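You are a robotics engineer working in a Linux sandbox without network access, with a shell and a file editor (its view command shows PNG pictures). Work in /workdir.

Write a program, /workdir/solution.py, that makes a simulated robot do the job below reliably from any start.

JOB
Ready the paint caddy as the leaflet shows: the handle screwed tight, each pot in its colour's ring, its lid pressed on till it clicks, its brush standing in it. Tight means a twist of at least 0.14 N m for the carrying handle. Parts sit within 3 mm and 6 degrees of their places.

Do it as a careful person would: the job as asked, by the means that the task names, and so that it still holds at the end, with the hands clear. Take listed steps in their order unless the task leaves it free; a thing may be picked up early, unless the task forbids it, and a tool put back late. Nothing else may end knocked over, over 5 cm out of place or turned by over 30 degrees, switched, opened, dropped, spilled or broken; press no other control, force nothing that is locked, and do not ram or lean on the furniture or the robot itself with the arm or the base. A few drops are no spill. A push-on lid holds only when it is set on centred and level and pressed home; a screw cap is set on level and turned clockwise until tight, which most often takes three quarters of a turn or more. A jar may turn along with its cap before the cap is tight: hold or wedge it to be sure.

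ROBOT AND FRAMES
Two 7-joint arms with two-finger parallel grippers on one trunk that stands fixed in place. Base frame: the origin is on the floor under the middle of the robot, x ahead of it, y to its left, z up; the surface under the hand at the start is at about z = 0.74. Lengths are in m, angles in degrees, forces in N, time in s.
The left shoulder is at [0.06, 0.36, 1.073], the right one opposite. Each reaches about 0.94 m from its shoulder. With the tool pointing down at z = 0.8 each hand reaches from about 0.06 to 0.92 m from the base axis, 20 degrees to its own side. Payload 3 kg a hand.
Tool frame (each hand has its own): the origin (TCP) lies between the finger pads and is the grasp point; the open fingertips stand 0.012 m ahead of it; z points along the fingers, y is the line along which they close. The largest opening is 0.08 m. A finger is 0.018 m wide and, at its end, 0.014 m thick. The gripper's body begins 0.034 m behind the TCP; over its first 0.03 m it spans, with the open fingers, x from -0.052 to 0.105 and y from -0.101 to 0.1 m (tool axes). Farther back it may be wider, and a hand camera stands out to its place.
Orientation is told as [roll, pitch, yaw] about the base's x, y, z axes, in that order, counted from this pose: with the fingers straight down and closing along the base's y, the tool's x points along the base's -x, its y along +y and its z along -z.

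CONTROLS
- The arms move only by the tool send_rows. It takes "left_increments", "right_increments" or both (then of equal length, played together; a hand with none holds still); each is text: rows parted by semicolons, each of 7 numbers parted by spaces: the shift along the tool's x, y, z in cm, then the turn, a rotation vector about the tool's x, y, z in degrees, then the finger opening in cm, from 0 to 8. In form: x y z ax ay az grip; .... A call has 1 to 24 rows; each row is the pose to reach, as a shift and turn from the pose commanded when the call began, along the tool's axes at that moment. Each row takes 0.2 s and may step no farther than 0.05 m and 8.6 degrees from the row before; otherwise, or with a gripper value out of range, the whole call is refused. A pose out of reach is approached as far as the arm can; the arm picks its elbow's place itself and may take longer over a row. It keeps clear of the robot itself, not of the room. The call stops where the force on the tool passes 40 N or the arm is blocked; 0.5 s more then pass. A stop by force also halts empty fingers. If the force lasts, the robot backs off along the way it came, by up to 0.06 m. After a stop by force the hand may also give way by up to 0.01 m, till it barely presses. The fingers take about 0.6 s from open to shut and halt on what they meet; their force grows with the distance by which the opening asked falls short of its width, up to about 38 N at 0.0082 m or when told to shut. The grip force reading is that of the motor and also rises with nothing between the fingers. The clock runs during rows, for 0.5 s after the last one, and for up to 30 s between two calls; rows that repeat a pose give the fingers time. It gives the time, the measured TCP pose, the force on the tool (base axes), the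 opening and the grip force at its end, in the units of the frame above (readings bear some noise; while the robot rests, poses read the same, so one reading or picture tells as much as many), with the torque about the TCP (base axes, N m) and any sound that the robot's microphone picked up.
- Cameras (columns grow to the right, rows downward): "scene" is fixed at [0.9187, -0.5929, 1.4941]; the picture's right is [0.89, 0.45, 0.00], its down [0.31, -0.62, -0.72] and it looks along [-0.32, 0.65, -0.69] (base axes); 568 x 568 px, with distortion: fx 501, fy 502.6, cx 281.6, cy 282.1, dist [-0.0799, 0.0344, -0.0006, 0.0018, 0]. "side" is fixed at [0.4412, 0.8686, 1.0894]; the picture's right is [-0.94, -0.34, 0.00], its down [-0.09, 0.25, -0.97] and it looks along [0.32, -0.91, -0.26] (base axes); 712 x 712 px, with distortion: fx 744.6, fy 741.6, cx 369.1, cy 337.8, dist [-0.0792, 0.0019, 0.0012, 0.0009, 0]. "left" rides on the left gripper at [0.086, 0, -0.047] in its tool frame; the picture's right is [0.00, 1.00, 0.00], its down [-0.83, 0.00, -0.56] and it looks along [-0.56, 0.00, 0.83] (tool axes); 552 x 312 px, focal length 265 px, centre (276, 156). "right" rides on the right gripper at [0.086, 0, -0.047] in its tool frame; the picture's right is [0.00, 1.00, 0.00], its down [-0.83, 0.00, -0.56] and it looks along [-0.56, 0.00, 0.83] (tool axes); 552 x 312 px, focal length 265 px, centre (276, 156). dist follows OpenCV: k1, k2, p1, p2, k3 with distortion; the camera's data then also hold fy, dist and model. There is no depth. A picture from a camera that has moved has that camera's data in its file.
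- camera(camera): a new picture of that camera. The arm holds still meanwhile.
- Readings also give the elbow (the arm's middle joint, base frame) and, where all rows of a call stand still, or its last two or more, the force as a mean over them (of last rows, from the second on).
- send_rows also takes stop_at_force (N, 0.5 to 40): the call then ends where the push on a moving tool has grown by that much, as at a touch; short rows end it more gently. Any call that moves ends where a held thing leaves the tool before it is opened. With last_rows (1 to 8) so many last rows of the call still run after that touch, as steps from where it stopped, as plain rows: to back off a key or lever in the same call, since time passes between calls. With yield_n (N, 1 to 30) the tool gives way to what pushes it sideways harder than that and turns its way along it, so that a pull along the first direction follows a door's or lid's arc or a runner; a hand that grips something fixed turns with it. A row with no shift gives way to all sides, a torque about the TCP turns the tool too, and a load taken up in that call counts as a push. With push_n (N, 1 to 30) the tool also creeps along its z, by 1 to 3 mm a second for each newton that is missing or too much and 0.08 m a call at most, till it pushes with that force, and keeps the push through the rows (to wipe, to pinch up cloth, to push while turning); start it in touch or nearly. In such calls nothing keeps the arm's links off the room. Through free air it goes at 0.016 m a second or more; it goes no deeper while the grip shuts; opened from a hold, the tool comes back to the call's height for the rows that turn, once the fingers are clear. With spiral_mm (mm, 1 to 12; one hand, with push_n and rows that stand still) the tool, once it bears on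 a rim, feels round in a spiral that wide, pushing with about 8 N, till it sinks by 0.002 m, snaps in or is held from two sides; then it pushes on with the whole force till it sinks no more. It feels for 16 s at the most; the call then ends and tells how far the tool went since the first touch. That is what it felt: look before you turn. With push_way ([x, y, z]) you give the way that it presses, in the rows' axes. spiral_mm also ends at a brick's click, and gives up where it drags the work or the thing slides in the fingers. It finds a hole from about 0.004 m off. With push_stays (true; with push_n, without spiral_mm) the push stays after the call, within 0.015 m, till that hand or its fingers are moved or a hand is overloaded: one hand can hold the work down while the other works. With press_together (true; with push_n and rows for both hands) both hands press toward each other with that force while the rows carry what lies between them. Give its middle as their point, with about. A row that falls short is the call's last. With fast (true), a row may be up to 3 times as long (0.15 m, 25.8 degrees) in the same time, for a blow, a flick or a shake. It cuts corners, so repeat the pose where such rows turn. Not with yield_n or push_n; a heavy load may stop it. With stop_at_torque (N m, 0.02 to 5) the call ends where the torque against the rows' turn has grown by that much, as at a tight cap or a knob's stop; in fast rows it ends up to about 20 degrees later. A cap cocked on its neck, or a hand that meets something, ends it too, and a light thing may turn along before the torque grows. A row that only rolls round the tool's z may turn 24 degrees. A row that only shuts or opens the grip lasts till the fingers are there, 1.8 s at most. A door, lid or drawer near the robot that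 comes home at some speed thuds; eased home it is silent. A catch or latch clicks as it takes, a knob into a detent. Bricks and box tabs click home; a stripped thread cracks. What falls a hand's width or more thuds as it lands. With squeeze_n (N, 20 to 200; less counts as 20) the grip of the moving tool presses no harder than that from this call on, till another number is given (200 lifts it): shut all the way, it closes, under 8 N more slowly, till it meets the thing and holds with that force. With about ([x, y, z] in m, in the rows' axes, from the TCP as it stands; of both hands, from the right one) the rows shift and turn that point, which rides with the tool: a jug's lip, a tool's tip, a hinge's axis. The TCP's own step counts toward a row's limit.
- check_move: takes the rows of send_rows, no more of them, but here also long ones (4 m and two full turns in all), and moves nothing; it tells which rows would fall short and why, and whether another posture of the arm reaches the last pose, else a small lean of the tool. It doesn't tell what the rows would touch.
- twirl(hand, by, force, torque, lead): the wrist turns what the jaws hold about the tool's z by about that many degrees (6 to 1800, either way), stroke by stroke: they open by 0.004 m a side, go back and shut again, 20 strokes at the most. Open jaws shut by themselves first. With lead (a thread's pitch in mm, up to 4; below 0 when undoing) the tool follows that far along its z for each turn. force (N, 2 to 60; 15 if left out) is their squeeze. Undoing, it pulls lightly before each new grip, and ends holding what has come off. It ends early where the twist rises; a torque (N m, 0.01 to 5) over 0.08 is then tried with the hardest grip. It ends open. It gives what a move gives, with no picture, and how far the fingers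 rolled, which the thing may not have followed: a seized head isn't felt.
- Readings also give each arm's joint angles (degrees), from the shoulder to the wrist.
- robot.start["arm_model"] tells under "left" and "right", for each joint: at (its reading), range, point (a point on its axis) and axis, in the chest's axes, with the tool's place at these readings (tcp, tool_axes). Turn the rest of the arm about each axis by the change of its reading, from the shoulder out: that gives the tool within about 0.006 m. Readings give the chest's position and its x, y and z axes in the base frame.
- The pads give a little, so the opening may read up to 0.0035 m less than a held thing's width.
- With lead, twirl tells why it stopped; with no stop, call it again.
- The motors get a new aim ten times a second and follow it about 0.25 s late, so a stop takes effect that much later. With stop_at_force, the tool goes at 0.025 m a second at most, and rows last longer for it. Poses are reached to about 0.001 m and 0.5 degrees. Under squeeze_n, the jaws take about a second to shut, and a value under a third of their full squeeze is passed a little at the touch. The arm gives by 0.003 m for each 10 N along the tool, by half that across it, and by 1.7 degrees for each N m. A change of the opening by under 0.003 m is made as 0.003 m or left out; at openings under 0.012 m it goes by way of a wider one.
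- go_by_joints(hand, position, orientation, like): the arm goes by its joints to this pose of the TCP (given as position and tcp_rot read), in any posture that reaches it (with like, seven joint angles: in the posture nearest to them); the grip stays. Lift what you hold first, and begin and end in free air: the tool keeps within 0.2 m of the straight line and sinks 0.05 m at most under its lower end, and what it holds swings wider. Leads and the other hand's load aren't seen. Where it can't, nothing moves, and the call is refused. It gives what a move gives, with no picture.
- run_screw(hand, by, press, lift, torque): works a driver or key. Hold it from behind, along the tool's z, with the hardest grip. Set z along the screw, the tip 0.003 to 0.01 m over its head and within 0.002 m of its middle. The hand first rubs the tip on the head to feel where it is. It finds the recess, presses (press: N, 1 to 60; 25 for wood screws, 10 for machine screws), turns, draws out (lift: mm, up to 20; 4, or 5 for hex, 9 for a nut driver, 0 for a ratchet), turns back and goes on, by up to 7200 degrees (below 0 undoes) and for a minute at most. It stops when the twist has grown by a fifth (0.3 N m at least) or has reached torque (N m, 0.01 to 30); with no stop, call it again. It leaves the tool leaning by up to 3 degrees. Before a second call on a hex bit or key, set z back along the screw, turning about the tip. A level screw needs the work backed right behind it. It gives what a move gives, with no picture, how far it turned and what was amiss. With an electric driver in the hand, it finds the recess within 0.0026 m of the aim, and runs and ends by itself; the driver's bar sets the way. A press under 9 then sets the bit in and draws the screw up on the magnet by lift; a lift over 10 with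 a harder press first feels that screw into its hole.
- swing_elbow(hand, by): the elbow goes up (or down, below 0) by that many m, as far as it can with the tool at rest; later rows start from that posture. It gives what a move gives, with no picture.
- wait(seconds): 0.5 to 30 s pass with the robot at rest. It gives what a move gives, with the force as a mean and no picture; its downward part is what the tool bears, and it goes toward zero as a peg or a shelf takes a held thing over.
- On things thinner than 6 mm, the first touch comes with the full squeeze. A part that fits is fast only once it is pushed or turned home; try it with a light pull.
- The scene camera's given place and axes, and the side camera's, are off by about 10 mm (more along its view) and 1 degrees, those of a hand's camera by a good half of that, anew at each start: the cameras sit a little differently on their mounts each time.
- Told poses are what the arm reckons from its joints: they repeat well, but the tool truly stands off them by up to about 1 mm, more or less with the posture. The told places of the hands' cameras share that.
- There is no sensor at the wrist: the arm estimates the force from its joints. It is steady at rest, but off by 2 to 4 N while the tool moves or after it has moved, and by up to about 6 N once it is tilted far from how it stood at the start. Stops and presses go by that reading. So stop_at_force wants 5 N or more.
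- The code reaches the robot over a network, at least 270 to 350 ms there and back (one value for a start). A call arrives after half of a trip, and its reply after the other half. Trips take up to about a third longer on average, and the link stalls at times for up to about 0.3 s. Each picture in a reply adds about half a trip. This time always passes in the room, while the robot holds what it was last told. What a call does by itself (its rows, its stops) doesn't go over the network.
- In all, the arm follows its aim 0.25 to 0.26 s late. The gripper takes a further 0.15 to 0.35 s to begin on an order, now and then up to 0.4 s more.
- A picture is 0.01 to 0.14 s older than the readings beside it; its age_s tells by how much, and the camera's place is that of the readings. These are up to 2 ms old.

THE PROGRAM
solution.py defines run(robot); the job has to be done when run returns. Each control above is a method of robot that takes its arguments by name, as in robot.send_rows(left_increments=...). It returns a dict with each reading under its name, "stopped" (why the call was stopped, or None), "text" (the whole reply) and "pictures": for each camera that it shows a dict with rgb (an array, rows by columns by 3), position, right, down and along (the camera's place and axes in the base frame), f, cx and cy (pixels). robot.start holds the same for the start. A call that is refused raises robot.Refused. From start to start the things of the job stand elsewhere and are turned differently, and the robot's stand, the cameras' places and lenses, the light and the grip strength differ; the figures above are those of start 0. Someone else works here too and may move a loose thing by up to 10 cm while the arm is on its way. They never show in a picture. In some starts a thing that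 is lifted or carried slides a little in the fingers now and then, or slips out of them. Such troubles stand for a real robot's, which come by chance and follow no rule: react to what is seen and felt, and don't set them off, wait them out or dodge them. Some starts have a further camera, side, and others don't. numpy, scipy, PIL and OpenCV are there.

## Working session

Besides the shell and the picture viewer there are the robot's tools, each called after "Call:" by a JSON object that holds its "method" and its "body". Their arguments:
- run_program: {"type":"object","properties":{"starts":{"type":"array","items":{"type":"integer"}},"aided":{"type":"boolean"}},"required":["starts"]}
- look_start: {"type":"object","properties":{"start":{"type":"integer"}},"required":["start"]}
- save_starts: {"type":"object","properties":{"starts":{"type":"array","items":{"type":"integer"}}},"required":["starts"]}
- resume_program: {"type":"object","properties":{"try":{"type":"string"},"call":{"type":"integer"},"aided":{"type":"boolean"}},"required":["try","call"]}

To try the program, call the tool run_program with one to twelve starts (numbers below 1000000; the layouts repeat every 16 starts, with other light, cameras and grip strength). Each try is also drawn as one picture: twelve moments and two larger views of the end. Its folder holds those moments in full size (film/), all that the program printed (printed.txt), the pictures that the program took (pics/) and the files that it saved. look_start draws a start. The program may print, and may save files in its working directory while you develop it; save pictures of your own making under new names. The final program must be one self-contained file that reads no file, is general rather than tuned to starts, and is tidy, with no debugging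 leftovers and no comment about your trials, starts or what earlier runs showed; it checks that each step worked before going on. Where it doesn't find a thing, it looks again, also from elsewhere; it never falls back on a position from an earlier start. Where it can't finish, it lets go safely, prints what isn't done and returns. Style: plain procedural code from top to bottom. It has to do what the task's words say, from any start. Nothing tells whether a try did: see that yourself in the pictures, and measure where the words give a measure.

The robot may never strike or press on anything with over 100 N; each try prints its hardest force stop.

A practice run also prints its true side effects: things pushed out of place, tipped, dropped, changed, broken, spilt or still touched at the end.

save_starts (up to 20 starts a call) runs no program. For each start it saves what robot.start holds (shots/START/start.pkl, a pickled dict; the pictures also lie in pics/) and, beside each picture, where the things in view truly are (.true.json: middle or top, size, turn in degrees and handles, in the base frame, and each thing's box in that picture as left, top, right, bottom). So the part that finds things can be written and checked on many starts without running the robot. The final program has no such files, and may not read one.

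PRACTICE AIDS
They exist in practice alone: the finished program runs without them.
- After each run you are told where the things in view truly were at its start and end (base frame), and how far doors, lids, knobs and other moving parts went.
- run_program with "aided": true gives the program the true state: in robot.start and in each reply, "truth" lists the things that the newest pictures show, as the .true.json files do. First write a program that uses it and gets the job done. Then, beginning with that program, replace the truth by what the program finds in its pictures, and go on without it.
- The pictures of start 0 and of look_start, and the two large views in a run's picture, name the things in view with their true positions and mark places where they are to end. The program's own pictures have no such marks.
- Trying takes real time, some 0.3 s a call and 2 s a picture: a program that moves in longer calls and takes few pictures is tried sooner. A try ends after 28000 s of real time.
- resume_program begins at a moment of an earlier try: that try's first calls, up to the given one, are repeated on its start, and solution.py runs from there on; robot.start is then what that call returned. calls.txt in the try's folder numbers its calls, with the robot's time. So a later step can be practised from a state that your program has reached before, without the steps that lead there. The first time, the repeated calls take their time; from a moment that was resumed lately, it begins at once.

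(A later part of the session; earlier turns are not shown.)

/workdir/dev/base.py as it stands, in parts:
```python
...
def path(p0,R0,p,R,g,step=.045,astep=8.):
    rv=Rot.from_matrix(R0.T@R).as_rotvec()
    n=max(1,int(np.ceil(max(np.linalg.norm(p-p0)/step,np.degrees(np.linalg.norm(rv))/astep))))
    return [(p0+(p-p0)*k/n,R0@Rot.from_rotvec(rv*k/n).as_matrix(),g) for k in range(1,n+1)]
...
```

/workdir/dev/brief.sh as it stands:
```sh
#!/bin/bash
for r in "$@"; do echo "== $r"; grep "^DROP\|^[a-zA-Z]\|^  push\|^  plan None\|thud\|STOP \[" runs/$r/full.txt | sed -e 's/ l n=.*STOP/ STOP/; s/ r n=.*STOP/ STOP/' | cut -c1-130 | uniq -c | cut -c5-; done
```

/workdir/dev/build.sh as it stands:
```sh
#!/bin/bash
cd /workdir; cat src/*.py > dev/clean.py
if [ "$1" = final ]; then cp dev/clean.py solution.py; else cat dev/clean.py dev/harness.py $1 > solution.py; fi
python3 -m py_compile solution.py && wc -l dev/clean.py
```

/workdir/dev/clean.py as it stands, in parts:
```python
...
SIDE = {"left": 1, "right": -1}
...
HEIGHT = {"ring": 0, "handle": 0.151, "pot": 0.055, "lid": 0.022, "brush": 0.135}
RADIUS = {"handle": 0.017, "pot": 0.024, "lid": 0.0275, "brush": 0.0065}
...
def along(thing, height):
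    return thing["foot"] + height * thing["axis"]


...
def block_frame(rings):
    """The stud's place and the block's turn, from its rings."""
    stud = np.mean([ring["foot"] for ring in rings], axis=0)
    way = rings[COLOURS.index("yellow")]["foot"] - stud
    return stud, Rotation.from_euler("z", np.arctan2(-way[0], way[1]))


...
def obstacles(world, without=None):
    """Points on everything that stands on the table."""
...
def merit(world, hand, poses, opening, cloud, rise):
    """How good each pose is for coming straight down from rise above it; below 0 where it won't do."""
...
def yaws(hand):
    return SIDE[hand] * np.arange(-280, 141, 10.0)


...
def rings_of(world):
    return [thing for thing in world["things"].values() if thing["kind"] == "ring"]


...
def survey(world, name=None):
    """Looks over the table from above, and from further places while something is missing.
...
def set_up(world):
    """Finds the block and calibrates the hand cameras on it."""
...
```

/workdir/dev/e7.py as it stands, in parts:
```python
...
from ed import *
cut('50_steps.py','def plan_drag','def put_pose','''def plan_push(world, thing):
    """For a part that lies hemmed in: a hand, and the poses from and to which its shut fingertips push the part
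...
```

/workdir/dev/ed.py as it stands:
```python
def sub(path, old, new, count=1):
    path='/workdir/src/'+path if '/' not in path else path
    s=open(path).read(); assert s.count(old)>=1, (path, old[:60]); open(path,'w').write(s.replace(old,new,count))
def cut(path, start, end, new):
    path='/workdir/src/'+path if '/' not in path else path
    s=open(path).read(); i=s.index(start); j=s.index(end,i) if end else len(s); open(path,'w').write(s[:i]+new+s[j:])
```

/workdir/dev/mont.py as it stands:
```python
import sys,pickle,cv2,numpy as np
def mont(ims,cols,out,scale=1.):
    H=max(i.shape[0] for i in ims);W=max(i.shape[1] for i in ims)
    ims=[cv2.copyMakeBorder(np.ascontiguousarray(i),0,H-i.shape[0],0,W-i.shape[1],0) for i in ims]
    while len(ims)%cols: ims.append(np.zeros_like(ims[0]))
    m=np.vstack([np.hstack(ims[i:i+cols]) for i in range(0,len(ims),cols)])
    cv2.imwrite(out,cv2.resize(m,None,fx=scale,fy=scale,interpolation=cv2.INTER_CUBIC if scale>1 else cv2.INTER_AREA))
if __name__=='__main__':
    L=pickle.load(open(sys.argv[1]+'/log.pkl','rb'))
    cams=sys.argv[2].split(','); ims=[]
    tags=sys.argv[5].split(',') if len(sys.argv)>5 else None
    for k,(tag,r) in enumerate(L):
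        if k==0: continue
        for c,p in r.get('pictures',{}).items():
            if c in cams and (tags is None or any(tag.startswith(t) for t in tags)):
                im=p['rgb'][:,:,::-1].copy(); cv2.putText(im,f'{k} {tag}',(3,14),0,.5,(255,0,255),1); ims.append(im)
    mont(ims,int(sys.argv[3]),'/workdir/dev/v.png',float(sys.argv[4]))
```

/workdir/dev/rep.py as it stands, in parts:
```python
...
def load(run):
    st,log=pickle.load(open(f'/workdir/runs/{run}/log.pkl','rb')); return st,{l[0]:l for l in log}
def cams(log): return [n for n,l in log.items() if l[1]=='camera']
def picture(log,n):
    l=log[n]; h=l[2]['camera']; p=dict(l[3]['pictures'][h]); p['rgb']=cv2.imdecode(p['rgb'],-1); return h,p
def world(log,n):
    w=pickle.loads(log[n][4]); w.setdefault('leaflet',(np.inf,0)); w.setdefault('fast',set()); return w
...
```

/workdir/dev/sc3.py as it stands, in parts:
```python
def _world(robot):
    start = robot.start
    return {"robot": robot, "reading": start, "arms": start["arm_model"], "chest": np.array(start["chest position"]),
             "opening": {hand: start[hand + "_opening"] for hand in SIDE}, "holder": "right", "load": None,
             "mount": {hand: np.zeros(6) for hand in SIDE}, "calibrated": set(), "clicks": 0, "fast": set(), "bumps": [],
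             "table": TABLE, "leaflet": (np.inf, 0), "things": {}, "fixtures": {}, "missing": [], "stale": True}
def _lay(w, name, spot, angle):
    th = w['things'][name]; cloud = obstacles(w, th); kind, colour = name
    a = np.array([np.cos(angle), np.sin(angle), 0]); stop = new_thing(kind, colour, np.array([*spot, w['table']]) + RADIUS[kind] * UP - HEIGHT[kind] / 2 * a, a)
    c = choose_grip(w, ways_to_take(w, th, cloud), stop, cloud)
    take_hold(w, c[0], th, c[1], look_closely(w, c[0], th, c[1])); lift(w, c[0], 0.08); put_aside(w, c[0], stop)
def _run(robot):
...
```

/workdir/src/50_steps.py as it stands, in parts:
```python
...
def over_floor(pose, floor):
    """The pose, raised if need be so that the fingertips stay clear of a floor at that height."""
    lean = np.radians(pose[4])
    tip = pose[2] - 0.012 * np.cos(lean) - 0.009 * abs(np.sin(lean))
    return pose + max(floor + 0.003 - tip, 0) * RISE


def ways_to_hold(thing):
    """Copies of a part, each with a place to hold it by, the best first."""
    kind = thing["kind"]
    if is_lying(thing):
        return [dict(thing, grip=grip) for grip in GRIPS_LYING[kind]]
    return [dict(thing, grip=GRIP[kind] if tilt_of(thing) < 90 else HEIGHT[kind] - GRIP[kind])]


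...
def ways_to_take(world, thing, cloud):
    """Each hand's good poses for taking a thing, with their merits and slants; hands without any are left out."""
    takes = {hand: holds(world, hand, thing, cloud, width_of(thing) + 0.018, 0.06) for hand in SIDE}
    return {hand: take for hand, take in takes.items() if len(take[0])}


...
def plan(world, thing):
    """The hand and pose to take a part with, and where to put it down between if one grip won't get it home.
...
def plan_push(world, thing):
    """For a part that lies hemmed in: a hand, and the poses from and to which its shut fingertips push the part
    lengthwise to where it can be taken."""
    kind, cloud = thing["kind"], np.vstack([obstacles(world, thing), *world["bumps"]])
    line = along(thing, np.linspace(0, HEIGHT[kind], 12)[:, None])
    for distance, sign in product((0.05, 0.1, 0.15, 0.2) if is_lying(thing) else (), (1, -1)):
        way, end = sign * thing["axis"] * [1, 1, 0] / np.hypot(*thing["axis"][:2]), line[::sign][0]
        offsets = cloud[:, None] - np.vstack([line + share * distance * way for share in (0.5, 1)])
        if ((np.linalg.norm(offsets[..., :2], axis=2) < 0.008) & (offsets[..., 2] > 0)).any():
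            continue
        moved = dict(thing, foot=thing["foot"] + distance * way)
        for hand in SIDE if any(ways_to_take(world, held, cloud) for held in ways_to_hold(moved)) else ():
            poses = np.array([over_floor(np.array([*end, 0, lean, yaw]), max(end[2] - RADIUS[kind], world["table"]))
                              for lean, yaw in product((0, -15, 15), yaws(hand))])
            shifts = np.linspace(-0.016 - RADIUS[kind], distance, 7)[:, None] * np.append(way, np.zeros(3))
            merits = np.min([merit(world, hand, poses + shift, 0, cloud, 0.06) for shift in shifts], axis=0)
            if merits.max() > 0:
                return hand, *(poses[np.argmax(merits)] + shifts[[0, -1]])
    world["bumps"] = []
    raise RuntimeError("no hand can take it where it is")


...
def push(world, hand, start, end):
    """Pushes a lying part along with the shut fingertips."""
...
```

View /workdir/dev/v.png

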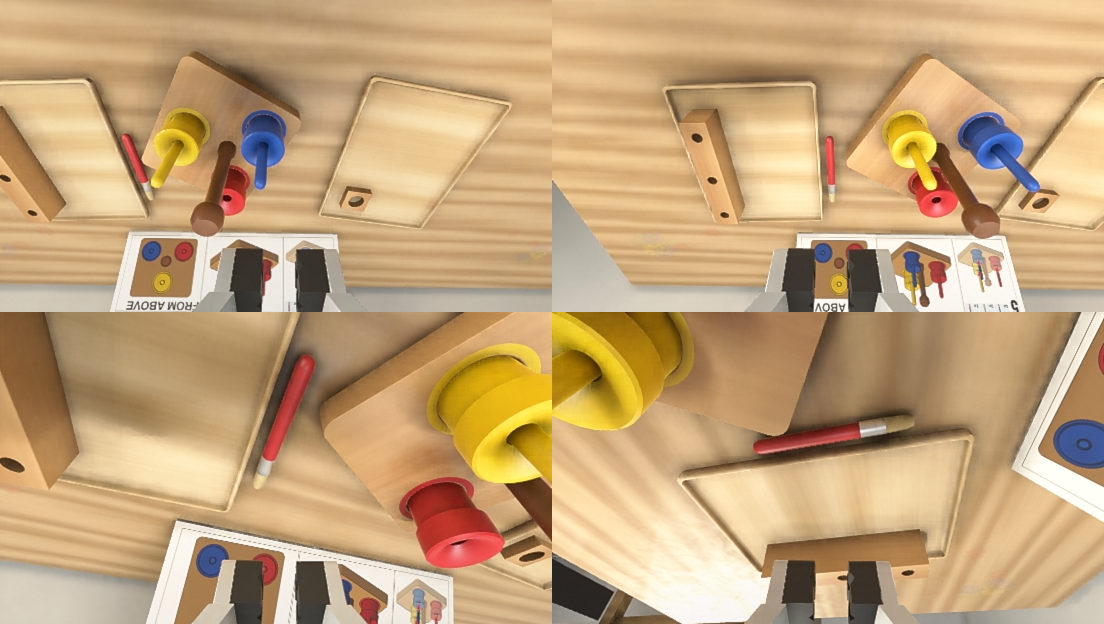

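```bash
cd /workdir && cat > /tmp/e.py <<'EOF'
import sys; sys.path.insert(0,'/workdir/dev')
from ed import *
sub('50_steps.py','product((0, -15, 15), yaws(hand))])','product((0, -15, 15, -30, 30), yaws(hand))])')
EOF
python3 /tmp/e.py && dev/build.sh && cat > /tmp/t.py <<'EOF'
import sys; sys.path.insert(0,'/workdir/dev')
from rep import *
st,log=load('021_start16'); cs=cams(log)
w=world(log,cs[-1]); t=w['things']['brush','red']
t0=time.time(); print(plan(w,t), time.time()-t0); print(plan_push(w,t), time.time()-t0)
EOF
python3 /tmp/t.py; (python3 dev/t18.py brush 1 | tail -12 &  python3 dev/t18.py handle 1 | tail -8 & python3 dev/t18.py lid 1 | tail -5 & python3 dev/t18.py pot 1 | tail -5; wait)
```

```text
1348 dev/clean.py
None 0.5854732990264893
8 ('pot', 'yellow') [0.733 0.284 0.764] [ 0.64 -0.77  0.  ] stud [0.74  0.129 0.77 ] 13.0s
8 ('pot', 'red') [0.782 0.372 0.764] [-0.98 -0.18  0.  ] stud [0.74  0.129 0.77 ] 3.6s
pot {'lie': 12, 'direct': 27, 'stand': 2, 'push': 5, 'FAIL': 2}
0 ('brush', 'yellow') [ 0.686 -0.031  0.746] [ 0.87 -0.49  0.  ] stud [0.695 0.098 0.77 ] 1.3s
1 ('brush', 'yellow') [0.672 0.024 0.746] [ 0.86 -0.51  0.  ] stud [0.682 0.153 0.77 ] 12.7s
2 ('brush', 'red') [0.674 0.073 0.746] [ 0.98 -0.22  0.  ] stud [0.663 0.198 0.77 ] 11.8s
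4 ('brush', 'yellow') [0.721 0.064 0.746] [-1.   -0.01  0.  ] stud [0.648 0.175 0.77 ] 16.6s
8 ('brush', 'yellow') [0.73  0.011 0.746] [1.  0.1 0. ] stud [0.74  0.129 0.77 ] 14.3s
10 ('brush', 'blue') [0.768 0.051 0.746] [0.99 0.17 0.  ] stud [0.659 0.156 0.77 ] 1.5s
13 ('brush', 'red') [ 0.757 -0.086  0.75 ] [ 0.15 -0.99  0.  ] stud [0.62 0.17 0.77] 0.5s
14 ('brush', 'red') [0.706 0.06  0.776] [-0.9  -0.44  0.  ] stud [0.665 0.142 0.77 ] 19.1s
15 ('brush', 'yellow') [ 0.618 -0.172  0.75 ] [-0.89 -0.46  0.  ] stud [0.665 0.09  0.77 ] 6.3s
15 ('brush', 'blue') [ 0.629 -0.042  0.746] [-0.95 -0.31  0.  ] stud [0.665 0.09  0.77 ] 7.1s
brush {'push': 8, 'direct': 8, 'FAIL': 10, 'lie': 22}
10 ('lid', 'yellow') [0.534 0.055 0.768] [-0.38 -0.93  0.  ] stud [0.659 0.156 0.77 ] 13.4s
10 ('lid', 'red') [ 0.697 -0.081  0.772] [ 0.86 -0.52  0.  ] stud [0.659 0.156 0.77 ] 10.5s
10 ('lid', 'red') [ 0.724 -0.036  0.772] [1.   0.06 0.  ] stud [0.659 0.156 0.77 ] 10.4s
13 ('lid', 'yellow') [0.544 0.212 0.798] [ 0.75 -0.66  0.  ] stud [0.62 0.17 0.77] 8.0s
lid {'lie': 21, 'direct': 13, 'push': 8, 'FAIL': 6}
8 ('handle', 'brown') [0.785 0.341 0.757] [0.67 0.74 0.  ] stud [0.74  0.129 0.77 ] 5.1s
handle {'lie': 19, 'stand': 28, 'FAIL': 1}Traceback (most recent call last):
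  File "/tmp/t.py", line 5, in <module>
    t0=time.time(); print(plan(w,t), time.time()-t0); print(plan_push(w,t), time.time()-t0)
                                                            ~~~~~~~~~^^^^^
  File "/workdir/dev/clean.py", line 964, in plan_push
    raise RuntimeError("no hand can take it where it is")
RuntimeError: no hand can take it where it is
```

```bash
cd /workdir && cat > /tmp/t.py <<'EOF'
import sys; sys.path.insert(0,'/workdir/dev')
from rep import *
st,log=load('021_start16'); cs=cams(log)
world_=world(log,cs[-1]); thing=world_['things']['brush','red']; w=world_
kind, cloud = thing["kind"], obstacles(w, thing)
line = along(thing, np.linspace(0, HEIGHT[kind], 12)[:, None])
for distance, sign in product((0.05, 0.1, 0.15, 0.2), (1, -1)):
    way, end = sign * thing["axis"] * [1, 1, 0] / np.hypot(*thing["axis"][:2]), line[::sign][0]
    offsets = cloud[:, None] - np.vstack([line + share * distance * way for share in (0.5, 1)])
    blocked=((np.linalg.norm(offsets[..., :2], axis=2) < 0.008) & (offsets[..., 2] > 0))
    moved = dict(thing, foot=thing["foot"] + distance * way)
    print(distance,sign,'blocked',cloud[blocked.any(1)][:2].round(3).tolist(),'take',[list(ways_to_take(w, held, cloud)) for held in ways_to_hold(moved)])
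    for hand in SIDE:
        poses = np.array([over_floor(np.array([*end, 0, lean, yaw]), max(end[2] - RADIUS[kind], w["table"])) for lean, yaw in product((0, -15, 15,-30,30), yaws(hand))])
        shifts = np.linspace(-0.016 - RADIUS[kind], distance, 7)[:, None] * np.append(way, np.zeros(3))
        print('   ',hand,[(merit(w, hand, poses + shift, 0, cloud, 0.06)>0).sum() for shift in shifts])
print(w['fixtures']['rim'][:,1].max())
EOF
python3 /tmp/t.py | sed 's/np.int64//g'
```

```text
0.05 1 blocked [] take [[], [], [], []]
    left [(0), (0), (0), (0), (0), (0), (2)]
    right [(10), (22), (30), (40), (46), (83), (82)]
0.05 -1 blocked [] take [[], [], [], []]
    left [(46), (35), (28), (23), (12), (12), (2)]
    right [(76), (70), (71), (59), (45), (54), (62)]
0.1 1 blocked [] take [[], [], [], []]
    left [(0), (0), (0), (0), (2), (0), (15)]
    right [(10), (29), (42), (83), (85), (69), (47)]
0.1 -1 blocked [[0.934, -0.055, 0.755]] take [[], [], [], []]
    left [(46), (34), (18), (12), (0), (2), (0)]
    right [(76), (73), (42), (54), (69), (83), (81)]
0.15 1 blocked [] take [['left', 'right'], ['left', 'right'], [], []]
    left [(0), (0), (0), (4), (4), (23), (40)]
    right [(10), (34), (80), (84), (56), (59), (73)]
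0.15 -1 blocked [[0.934, -0.055, 0.755], [0.942, -0.055, 0.77]] take [[], [], [], []]
    left [(46), (30), (13), (6), (0), (0), (0)]
    right [(76), (72), (50), (83), (83), (42), (13)]
0.2 1 blocked [] take [['left', 'right'], ['left', 'right'], ['left', 'right'], ['left', 'right']]
    left [(0), (0), (2), (0), (28), (50), (64)]
    right [(10), (40), (83), (62), (69), (72), (83)]
0.2 -1 blocked [[0.934, -0.055, 0.755], [0.942, -0.055, 0.77]] take [[], [], [], []]
    left [(46), (21), (0), (1), (0), (0), (0)]
    right [(76), (54), (66), (84), (37), (10), (0)]
-0.07429736731861669
```

```bash
cd /workdir && cat > /tmp/e.py <<'EOF'
import sys; sys.path.insert(0,'/workdir/dev')
from ed import *
sub('50_steps.py','''            merits = np.min([merit(world, hand, poses + shift, 0, cloud, 0.06) for shift in shifts], axis=0)
            if merits.max() > 0:
                return hand, *(poses[np.argmax(merits)] + shifts[[0, -1]])
''','''            merits = np.minimum.accumulate([merit(world, hand, poses + shift, 0, cloud, 0.06) for shift in shifts])
            last = max((merits.max(1) > 0).sum() - 1, 0)
            if np.linalg.norm(shifts[last] - shifts[0]) > 0.06:
                return hand, *(poses[np.argmax(merits[last])] + shifts[[0, last]])
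''')
sub('50_steps.py','lengthwise to where it can be taken."""','lengthwise toward where it can be taken."""')
EOF
python3 /tmp/e.py && dev/build.sh && cat > /tmp/t.py <<'EOF'
import sys; sys.path.insert(0,'/workdir/dev')
from rep import *
st,log=load('021_start16'); cs=cams(log)
w=world(log,cs[-1]); t=w['things']['brush','red']
for i in range(4):
    t0=time.time(); r=plan(w,t); print(r, time.time()-t0)
    if r: break
    h,a,b=plan_push(w,t); print(h,a.round(3),b.round(3), time.time()-t0)
    d=(b-a)[:3]; t['foot']=t['foot']+d*(1-0.0225/np.linalg.norm(d))
EOF
python3 /tmp/t.py; (python3 dev/t18.py brush 1 | tail -12 &  python3 dev/t18.py lid 1 | tail -5 ; wait); cat dev/sc3.py
```

```text
1349 dev/clean.py
None 0.549142599105835
right [ 8.53e-01 -5.50e-02  7.58e-01  0.00e+00 -3.00e+01  6.00e+01] [  0.71   -0.06    0.758   0.    -30.     60.   ] 3.6567208766937256
('left', array([ 5.89657620e-01, -6.51341330e-02,  7.58410251e-01,  0.00000000e+00,
        5.00000000e+01, -1.77715844e+02]), None) 0.5590255260467529
0 ('brush', 'yellow') [ 0.686 -0.031  0.746] [ 0.87 -0.49  0.  ] stud [0.695 0.098 0.77 ] 0.6s
1 ('brush', 'yellow') [0.672 0.024 0.746] [ 0.86 -0.51  0.  ] stud [0.682 0.153 0.77 ] 6.1s
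2 ('brush', 'red') [0.674 0.073 0.746] [ 0.98 -0.22  0.  ] stud [0.663 0.198 0.77 ] 5.3s
4 ('brush', 'yellow') [0.721 0.064 0.746] [-1.   -0.01  0.  ] stud [0.648 0.175 0.77 ] 7.6s
8 ('brush', 'yellow') [0.73  0.011 0.746] [1.  0.1 0. ] stud [0.74  0.129 0.77 ] 10.9s
10 ('brush', 'blue') [0.768 0.051 0.746] [0.99 0.17 0.  ] stud [0.659 0.156 0.77 ] 1.2s
13 ('brush', 'red') [ 0.757 -0.086  0.75 ] [ 0.15 -0.99  0.  ] stud [0.62 0.17 0.77] 0.5s
14 ('brush', 'red') [0.706 0.06  0.776] [-0.9  -0.44  0.  ] stud [0.665 0.142 0.77 ] 12.4s
15 ('brush', 'yellow') [ 0.618 -0.172  0.75 ] [-0.89 -0.46  0.  ] stud [0.665 0.09  0.77 ] 4.2s
15 ('brush', 'blue') [ 0.629 -0.042  0.746] [-0.95 -0.31  0.  ] stud [0.665 0.09  0.77 ] 4.8s
brush {'push': 8, 'direct': 8, 'FAIL': 10, 'lie': 22}
10 ('lid', 'yellow') [0.534 0.055 0.768] [-0.38 -0.93  0.  ] stud [0.659 0.156 0.77 ] 8.2s
10 ('lid', 'red') [ 0.697 -0.081  0.772] [ 0.86 -0.52  0.  ] stud [0.659 0.156 0.77 ] 7.3s
10 ('lid', 'red') [ 0.724 -0.036  0.772] [1.   0.06 0.  ] stud [0.659 0.156 0.77 ] 6.5s
13 ('lid', 'yellow') [0.544 0.212 0.798] [ 0.75 -0.66  0.  ] stud [0.62 0.17 0.77] 8.4s
lid {'lie': 21, 'direct': 13, 'push': 9, 'FAIL': 5}


def _world(robot):
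    start = robot.start
    return {"robot": robot, "reading": start, "arms": start["arm_model"], "chest": np.array(start["chest position"]),
             "opening": {hand: start[hand + "_opening"] for hand in SIDE}, "holder": "right", "load": None,
             "mount": {hand: np.zeros(6) for hand in SIDE}, "calibrated": set(), "clicks": 0, "fast": set(), "bumps": [],
             "table": TABLE, "leaflet": (np.inf, 0), "things": {}, "fixtures": {}, "missing": [], "stale": True}
def _lay(w, name, spot, angle):
    th = w['things'][name]; cloud = obstacles(w, th); kind, colour = name
    a = np.array([np.cos(angle), np.sin(angle), 0]); stop = new_thing(kind, colour, np.array([*spot, w['table']]) + RADIUS[kind] * UP - HEIGHT[kind] / 2 * a, a)
    c = choose_grip(w, ways_to_take(w, th, cloud), stop, cloud)
    take_hold(w, c[0], th, c[1], look_closely(w, c[0], th, c[1])); lift(w, c[0], 0.08); put_aside(w, c[0], stop)
def _run(robot):
    w = _world(robot); set_up(w); survey(w)
    for name, spot in ((('brush', 'yellow'), (0.46, -0.02)), (('handle', 'brown'), (0.45, 0.3))):
        _lay(w, name, spot, np.pi / 2); survey(w, name)
        for grip, d, lean in ((GRIPS_LYING[name[0]][0], 0.08, 0), (GRIPS_LYING[name[0]][2], -0.1, 10)):
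            th = dict(w['things'][name], grip=grip)
            pose = np.array([*(along(th, grip) + (width_of(th) / 2 + 0.012) * UP), 0, lean, 0])
            drag(w, 'left', pose, d * np.append(th['axis'][:2], np.zeros(4))); survey(w, name)
```

```bash
cd /workdir && nproc && (for i in 0 1 2 3; do (python3 dev/mock.py $((i*4)) $((i*4+1)) $((i*4+2)) $((i*4+3)) 2>&1 | tail -8 | cut -c1-160) & done; wait); dev/build.sh dev/sc2.py
```

```text
2
The paint caddy is ready.
0 plans l l l l l l r r l r checks 44 routes 44 12.7s max 1.5 sim 321 real 32
The paint caddy is ready.
1 plans l l l l l l r l l l checks 42 routes 42 13.9s max 2.5 sim 310 real 35
The paint caddy is ready.
2 plans l l l l l l l l l l checks 40 routes 40 10.3s max 0.7 sim 288 real 32
The paint caddy is ready.
3 plans l l l l l l l l l l checks 40 routes 40 11.0s max 1.8 sim 293 real 32
8 plans l l l l r l r r l r checks 47 routes 47 20.0s max 4.6 sim 328 real 39
The paint caddy is ready.
9 plans l l l l r r r r l r checks 44 routes 44 10.7s max 0.6 sim 318 real 32
The paint caddy is ready.
10 plans l l l l l l l r l l checks 42 routes 42 11.9s max 1.4 sim 304 real 33
   no route at 0.018 left [ 5.13e-01  1.16e-01  8.05e-01  0.00e+00 -2.00e+01 -1.20e+02] [   0.778    0.17     0.846   -0.     -20.    -130.   ] load
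The paint caddy is ready.
11 plans l l l l r* l l l l l r checks 48 routes 47 15.4s max 5.1 sim 332 real 36
13 plans l l l l l l l l l l checks 40 routes 40 11.9s max 2.2 sim 289 real 35
The paint caddy is ready.
14 plans l l l l l l r r* l l l checks 44 routes 44 13.8s max 2.0 sim 334 real 37
   no route at 0.018 left [ 7.04e-01  4.20e-02  8.51e-01  0.00e+00 -2.00e+01 -1.80e+02] [   0.741    0.44     0.843    0.     -20.    -160.   ] 
   no route at 0.018 left [  0.665  -0.135   0.809   0.    -20.    -50.   ] [ 7.04e-01  4.20e-02  8.46e-01  0.00e+00 -2.00e+01 -1.80e+02] load
   no route at 0.018 left [ 7.04e-01  4.20e-02  8.76e-01  0.00e+00 -2.00e+01 -1.80e+02] [  0.751  -0.138   0.819   0.    -20.    -40.   ] 
The paint caddy is ready.
15 plans l l l l l l l r l l checks 57 routes 45 17.6s max 4.2 sim 306 real 36
The paint caddy is ready.
4 plans l l l l l l r l l l checks 42 routes 42 15.7s max 2.5 sim 312 real 38
The paint caddy is ready.
5 plans l l l l l l l r l l checks 42 routes 42 19.5s max 4.0 sim 309 real 42
The paint caddy is ready.
6 plans l l l l l l l l l l checks 40 routes 40 11.9s max 1.8 sim 301 real 34
The paint caddy is ready.
7 plans l l l l l l l l l l checks 40 routes 40 10.3s max 2.1 sim 288 real 27
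1349 dev/clean.py
```

Call:
{"method": "run_program", "body": {"starts": [16], "aided": true}}

```text
start 16: the program ran to its end; ended at 378 s after 200 calls; force stops 0; side effects: none; picture: runs/022_start16/film.png
truly, at the start (base frame, m): paint caddy block middle [0.69, 0.083, 0.762], turned 152.0 degrees; red paint pot middle [0.729, 0.407, 0.771], turned 114.0 degrees; stubby red brush middle [0.826, -0.234, 0.811], turned -88.0 degrees; yellow paint pot middle [0.675, 0.344, 0.771], turned -100.0 degrees; stubby yellow brush middle [0.676, -0.24, 0.811], turned -88.0 degrees; blue paint pot middle [0.844, 0.411, 0.771], turned -100.0 degrees; stubby blue brush middle [0.751, -0.237, 0.811], turned -88.0 degrees; carrying handle middle [0.822, 0.314, 0.819], turned 80.0 degrees; red funnel lid middle [0.747, -0.134, 0.755], turned 92.0 degrees; yellow funnel lid middle [0.662, -0.142, 0.755], turned 92.0 degrees; blue funnel lid middle [0.833, -0.134, 0.755], turned 92.0 degrees; paint pot tray middle [0.751, 0.376, 0.749], turned -100.0 degrees; lid and brush tray middle [0.749, -0.179, 0.764], turned -88.0 degrees
truly, at the end (base frame, m): paint caddy block middle [0.69, 0.083, 0.762], turned 152.0 degrees; red paint pot middle [0.729, 0.407, 0.771], turned 114.0 degrees; stubby red brush middle [0.826, -0.234, 0.811], turned -88.0 degrees; yellow paint pot middle [0.675, 0.344, 0.771], turned -100.0 degrees; stubby yellow brush middle [0.676, -0.24, 0.811], turned -88.0 degrees; blue paint pot middle [0.844, 0.411, 0.771], turned -100.0 degrees; stubby blue brush middle [0.751, -0.237, 0.811], turned -88.0 degrees; carrying handle middle [0.888, 0.159, 0.755], turned 12.0 degrees; red funnel lid middle [0.747, -0.134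, 0.755], turned 92.0 degrees; yellow funnel lid middle [0.662, -0.142, 0.755], turned 92.0 degrees; blue funnel lid middle [0.833, -0.134, 0.755], turned 92.0 degrees; paint caddy leaflet middle [1.021, 0.087, 0.873], turned -90.0 degrees; paint pot tray middle [0.751, 0.376, 0.749], turned -100.0 degrees
ke it where it is
brown handle: no hand can take it where it is
brown handle: no hand can take it where it is
brown handle: no hand can take it where it is
brown handle: no hand can take it where it is
brown handle: no hand can take it where it is
Traceback (most recent call last):
RuntimeError: no hand can take it where it is

During handling of the above exception, another exception occurred:

Traceback (most recent call last):
SystemExit: stop: RuntimeError('no hand can take it where it is')
real 483 calls 200
```

```bash
cd /workdir && dev/brief.sh 022_start16; grep -n "DROP" -A60 runs/022_start16/full.txt | grep -v "ring foot\|pot foot\|lid foot\|brush foot" | cut -c1-220 | head -60; cat > /tmp/t.py <<'EOF'
import sys; sys.path.insert(0,'/workdir/dev')
from rep import *
from mont import mont
st,log=load('022_start16'); cs=cams(log); print(cs[-8:])
mont([picture(log,n)[1]['rgb'][...,::-1].copy() for n in cs[-4:]],2,'dev/v.png',1)
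w=world(log,cs[-1]); t=w['things']['handle','brown']; print(t)
print(block_frame(rings_of(w))[0], block_frame(rings_of(w))[1].as_rotvec(degrees=True), w['leaflet'])
EOF
python3 /tmp/t.py
```

```text
== 022_start16
  1 DROP ('handle', 'brown') 783 246 940
  1 brown handle: it slipped out of the fingers
  7 brown handle: no hand can take it where it is
  1 Traceback (most recent call last):
  1 RuntimeError: no hand can take it where it is
  1 During handling of the above exception, another exception occurred:
  1 Traceback (most recent call last):
  1 SystemExit: stop: RuntimeError('no hand can take it where it is')
73:DROP ('handle', 'brown') 783 246 940
74-  #58 l n=10  t=100 p=745.1 179.9 938.3 r=0.2 -0.3 21.7 F=0.8 0.5 -2.2 Tz=-0.05 o=44.2/0 
75-  #59 l n=1  t=102 p=745.2 179.8 938.1 r=0.2 -0.2 21.5 F=0.7 -0.4 -2.4 Tz=-0.05 o=0.0/24 
76-brown handle: it slipped out of the fingers
77-  #60 l n=1  t=103 p=745.2 179.8 938.1 r=0.2 -0.2 21.5 F=0.5 -0.4 -2.4 Tz=-0.05 o=12.0/0 
78-  #61 l n=3  t=104 p=744.7 179.5 987.6 r=0.2 -0.1 21.5 F=0.0 -0.4 -1.9 Tz=-0.10 o=12.0/0 
79-  #63 l n=11  t=108 p=579.8 419.8 1050.4 r=0.3 0.0 0.0 F=0.2 0.5 -0.8 Tz=-0.03 o=12.0/0 
80-  #64 picture left
81-  #66 l n=10  t=112 p=580.2 169.9 1050.6 r=-0.2 -0.2 0.2 F=0.3 0.3 -0.8 Tz=-0.04 o=12.0/0 
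82-  #67 picture left
83-  #69 l n=10  t=115 p=580.0 -60.0 1050.0 r=-0.1 0.3 -0.1 F=-0.3 -0.5 -1.5 Tz=-0.11 o=12.0/0 
84-  #70 picture left
85-  stock 2.2s missing [] leaflet [0.925 0.08 ] 
89-  #   brown handle foot 878.1 230.2 752.3 ax 8.0 -56.7 s0.45 | true 888 159 755 tilt 88 err 0.5 -3.5 -0.2 
99-  #72 l n=13  t=122 p=840.3 115.2 892.2 r=-0.2 -20.3 40.0 F=0.3 -0.9 -1.6 Tz=-0.01 o=12.0/0 
100-  #73 picture left
101-  #75 l n=20  t=128 p=866.8 214.8 889.7 r=-0.4 -19.8 -69.8 F=0.4 0.7 -1.5 Tz=-0.14 o=12.0/0 
102-  #76 picture left
103-  stock 2.6s missing [] leaflet [0.925 0.08 ] 
107-  #   brown handle foot 877.6 230.7 753.0 ax 8.3 -56.7 s0.59 | true 888 159 755 tilt 88 err 0.5 -2.9 0.3 
117-  plan 0.4s None
118-brown handle: no hand can take it where it is
119-  #77 l n=3  t=136 p=866.9 215.2 939.3 r=-0.4 -19.7 -69.8 F=0.5 2.1 -2.4 Tz=-0.06 o=12.0/0 
120-  #79 l n=14  t=140 p=549.0 399.9 1078.4 r=-0.1 -0.3 -0.2 F=1.0 0.7 -1.1 Tz=-0.01 o=12.0/0 
121-  #80 joints [-2.4, -9.8, -2.1, 128.3, -0.6, 61.7, -4.3] [0.55, 0.4001, 1.0804] None
122-  #82 l n=6  t=145 p=579.9 419.6 1049.5 r=0.0 -0.3 -0.1 F=0.2 -0.6 -1.0 Tz=-0.04 o=12.0/0 
123-  #83 picture left
124-  #85 l n=10  t=149 p=581.1 169.7 1050.1 r=-0.1 0.0 0.3 F=-0.8 0.1 -1.4 Tz=-0.14 o=12.0/0 
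125-  #86 picture left
126-  #88 l n=10  t=152 p=578.8 -59.5 1050.5 r=0.0 0.0 -0.1 F=0.0 0.4 -0.6 Tz=0.05 o=12.0/0 
127-  #89 picture left
128-  stock 2.2s missing [] leaflet [0.93 0.08] 
132-  #   brown handle foot 878.1 229.9 752.3 ax 8.2 -56.7 s0.52 | true 888 159 755 tilt 88 err 0.9 -3.8 -0.3 
[175, 178, 181, 188, 191, 194, 197, 200]
{'kind': 'handle', 'colour': 'brown', 'foot': array([0.89586062, 0.08220289, 0.74925584]), 'axis': array([-0.14266489,  0.98976261,  0.00408694]), 'grip': 0.135, 'score': np.float64(0.4433880492260582)}
[0.69595415 0.09507632 0.76999301] [  0.           0.         151.85075124] [0.925 0.08 ]
```

View /workdir/dev/v.png

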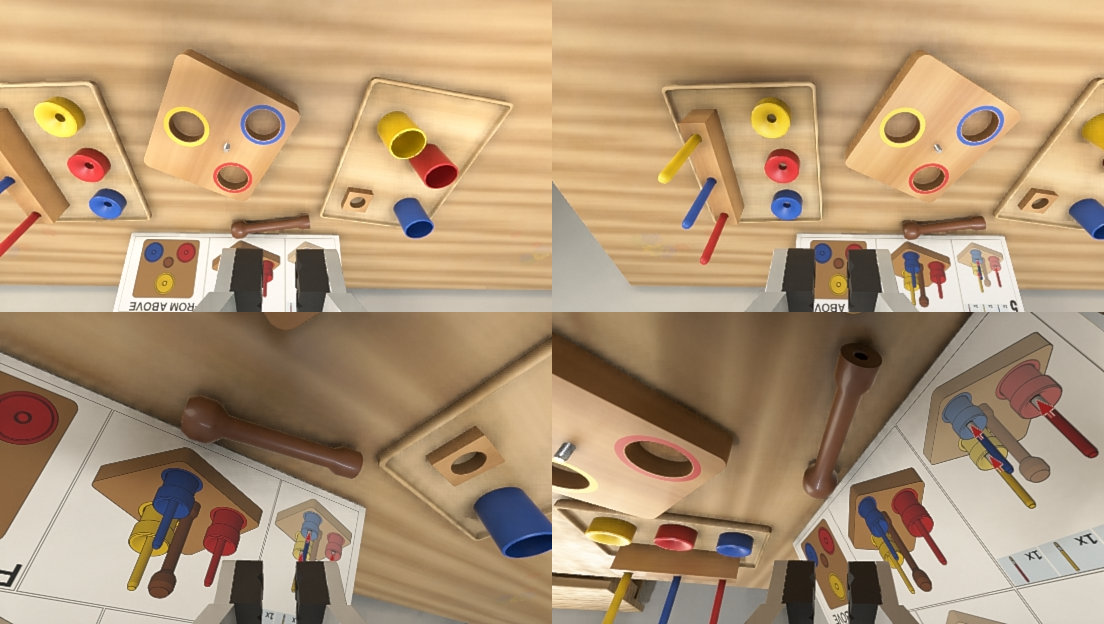

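```bash
cd /workdir && for d in runs/*; do f=$d/full.txt; [ -f $f ] || f=$d/printed.txt; grep -H -B3 "left the tool" $f | grep "#.* n=" | cut -c1-150 | tail -n 12; done | sed 's/full.txt//; s/printed.txt//' | head -70
```

```text
runs/012_start1/-  #559 l n=1  t=432 p=615.1 393.5 827.0 r=0.0 -20.0 39.8 F=0.1 0.6 -0.5 Tz=0.17 o=65.9/0 
runs/012_start1/-  #560 l n=3 _force=8 t=434 p=615.2 393.1 787.6 r=-0.1 -20.0 40.4 F=1.2 0.4 -1.4 Tz=0.06 o=65.9/0 
runs/012_start1/-  #561 l n=1 eeze_n=200 t=436 p=615.2 393.1 787.4 r=-0.1 -20.0 40.4 F=1.2 0.4 -1.5 Tz=0.06 o=47.7/29 
runs/012_start1/:  #562 l n=3  t=438 p=614.8 393.3 832.5 r=-0.2 -20.0 40.4 F=0.3 0.7 -1.3 Tz=-0.06 o=37.6/0 STOP ['stopped in row 3 (left h
runs/014_start14/-  #597 l n=3 _force=8 t=1000 p=464.9 143.8 757.6 r=0.7 50.0 90.1 F=-0.3 1.9 2.5 Tz=-0.03 o=30.6/0 
runs/014_start14/-  #598 l n=1 eeze_n=200 t=1001 p=464.9 143.6 756.6 r=0.7 49.9 90.1 F=-0.8 2.3 2.6 Tz=-0.01 o=11.6/35 
runs/014_start14/-  #599 l n=3  t=1003 p=464.0 143.5 802.0 r=0.8 49.9 90.1 F=-1.5 3.0 1.2 Tz=0.08 o=11.6/35 
runs/014_start14/:  #601 l n=24  t=1007 p=543.0 169.9 919.1 r=0.6 1.4 9.1 F=0.4 0.7 0.2 Tz=-0.04 o=0.0/27 STOP ['stopped in row 14 (left hand)
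runs/014_start14/-  #676 l n=8  t=1128 p=463.5 148.0 802.7 r=0.2 26.6 90.4 F=-1.5 2.8 1.3 Tz=-0.15 o=11.9/35 
runs/014_start14/:  #678 l n=2  t=1131 p=463.8 146.4 777.5 r=-0.2 27.8 90.2 F=-1.9 2.4 2.0 Tz=0.10 o=0.0/28 STOP ['stopped in row 2 (left hand
runs/017_start7/-  #287 l n=3  t=546 p=644.7 434.8 831.0 r=0.2 -19.9 40.0 F=0.3 0.0 -0.6 Tz=-0.06 o=47.4/28 
runs/017_start7/:  #289 l n=15  t=548 p=642.9 397.1 880.2 r=0.1 -20.2 40.0 F=0.4 0.8 0.4 Tz=0.01 o=37.4/0 STOP ['stopped in row 5 (left hand):
runs/018_start9/-  #202 l n=1 eeze_n=200 t=374 p=617.6 310.9 786.6 r=0.0 -20.1 30.4 F=2.6 0.5 2.0 Tz=-0.13 o=46.8/39 
runs/018_start9/:  #204 l n=3  t=376 p=617.8 310.9 831.6 r=0.1 -19.7 30.3 F=2.5 -0.2 1.0 Tz=-0.13 o=20.2/0 STOP ['stopped in row 3 (left hand)
runs/021_start15/-  #83 l n=1 eeze_n=200 t=153 p=694.0 180.0 902.8 r=0.1 0.3 -159.8 F=-1.6 0.8 1.0 Tz=0.04 o=33.1/31 
runs/021_start15/:  #85 l n=3  t=155 p=693.5 179.9 947.8 r=0.1 0.3 -159.8 F=-1.5 0.6 -2.7 Tz=0.00 o=0.0/22 STOP ['stopped in row 3 (left hand)
runs/021_start15/-  #211 l n=1 eeze_n=200 t=393 p=742.1 440.1 785.9 r=0.2 -19.8 -160.3 F=-2.3 -1.1 1.6 Tz=0.28 o=47.5/31 
runs/021_start15/:  #213 l n=3  t=395 p=741.8 439.8 831.6 r=0.2 -19.7 -160.3 F=-0.6 0.6 -0.9 Tz=0.05 o=36.0/0 STOP ['stopped in row 3 (left ha
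runs/021_start15/-  #232 l n=1 eeze_n=200 t=431 p=742.5 434.4 786.4 r=-0.4 -20.1 -160.0 F=-1.7 0.0 -0.7 Tz=0.09 o=47.3/32 
runs/021_start15/:  #234 l n=3  t=433 p=742.8 434.7 832.3 r=-0.4 -20.0 -159.9 F=-2.3 -0.1 -2.1 Tz=0.06 o=22.6/0 STOP ['stopped in row 3 (left 
runs/021_start15/-  #608 l n=1 eeze_n=200 t=1136 p=589.6 -238.6 863.7 r=-0.4 -20.3 20.0 F=-2.6 -1.0 1.8 Tz=0.11 o=12.0/30 
runs/021_start15/:  #610 l n=4  t=1138 p=589.7 -238.7 944.0 r=-0.4 -20.2 20.0 F=-3.0 1.4 0.0 Tz=0.01 o=0.0/24 STOP ['stopped in row 4 (left ha
```

```bash
cd /workdir && python3 - <<'EOF'
s=open('dev/sc3.py').read()
i=s.index('def _run(robot):')
s=s[:i]+'''def _run(robot):
    w = _world(robot); set_up(w); survey(w)
    for name, spot in ((('brush', 'yellow'), (0.46, -0.06)), (('handle', 'brown'), (0.45, 0.34)), (('lid', 'red'), (0.45, 0.14))):
        _lay(w, name, spot, np.pi / 2); survey(w, name)
        for _ in range(2):
            push(w, *plan_push(w, w['things'][name])); survey(w, name)
'''
open('dev/sc3.py','w').write(s)
EOF
dev/build.sh dev/sc3.py
```

```text
1349 dev/clean.py
```

Call:
{"method": "run_program", "body": {"starts": [13], "aided": true}}

```text
start 13: the program ran to its end; ended at 416 s after 217 calls; force stops 0; side effects: none; picture: runs/023_start13/film.png
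truly, at the start (base frame, m): paint caddy block middle [0.616, 0.185, 0.762], turned 14.0 degrees; red paint pot middle [0.628, 0.513, 0.771], turned -13.0 degrees; stubby red brush middle [0.722, -0.142, 0.811], turned -92.0 degrees; yellow paint pot middle [0.583, 0.432, 0.771], turned -96.0 degrees; stubby yellow brush middle [0.572, -0.138, 0.811], turned -92.0 degrees; blue paint pot middle [0.748, 0.51, 0.771], turned -96.0 degrees; stubby blue brush middle [0.647, -0.14, 0.811], turned -92.0 degrees; carrying handle middle [0.732, 0.411, 0.819], turned 84.0 degrees; red funnel lid middle [0.659, -0.048, 0.755], turned -23.0 degrees; yellow funnel lid middle [0.564, -0.04, 0.755], turned 88.0 degrees; blue funnel lid middle [0.736, -0.042, 0.755], turned 88.0 degrees; lid and brush tray middle [0.648, -0.082, 0.764], turned -92.0 degrees; paint caddy leaflet middle [0.915, 0.2, 0.873], turned -90.0 degrees; paint pot tray middle [0.658, 0.47, 0.749], turned -96.0 degrees
truly, at the end (base frame, m): paint caddy block middle [0.616, 0.185, 0.762], turned 14.0 degrees; red paint pot middle [0.628, 0.513, 0.771], turned -13.0 degrees; stubby red brush middle [0.722, -0.142, 0.811], turned -91.0 degrees; yellow paint pot middle [0.583, 0.432, 0.771], turned -96.0 degrees; stubby yellow brush middle [0.467, 0.067, 0.746], turned 0.0 degrees; blue paint pot middle [0.748, 0.51, 0.771], turned -96.0 degrees; stubby blue brush middle [0.647, -0.14, 0.811], turned -91.0 degrees; carrying handle middle [0.441, 0.477, 0.755], turned 179.0 degrees; red funnel lid middle [0.659, -0.048, 0.755], turned -23.0 degrees; yellow funnel lid middle [0.563, -0.04, 0.755], turned 89.0 degrees; blue funnel lid middle [0.735, -0.042, 0.755], turned 89.0 degrees; paint pot tray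 middle [0.658, 0.47, 0.749], turned -96.0 degrees
Traceback (most recent call last):
TypeError: 'NoneType' object is not subscriptable
real 484 calls 217
```

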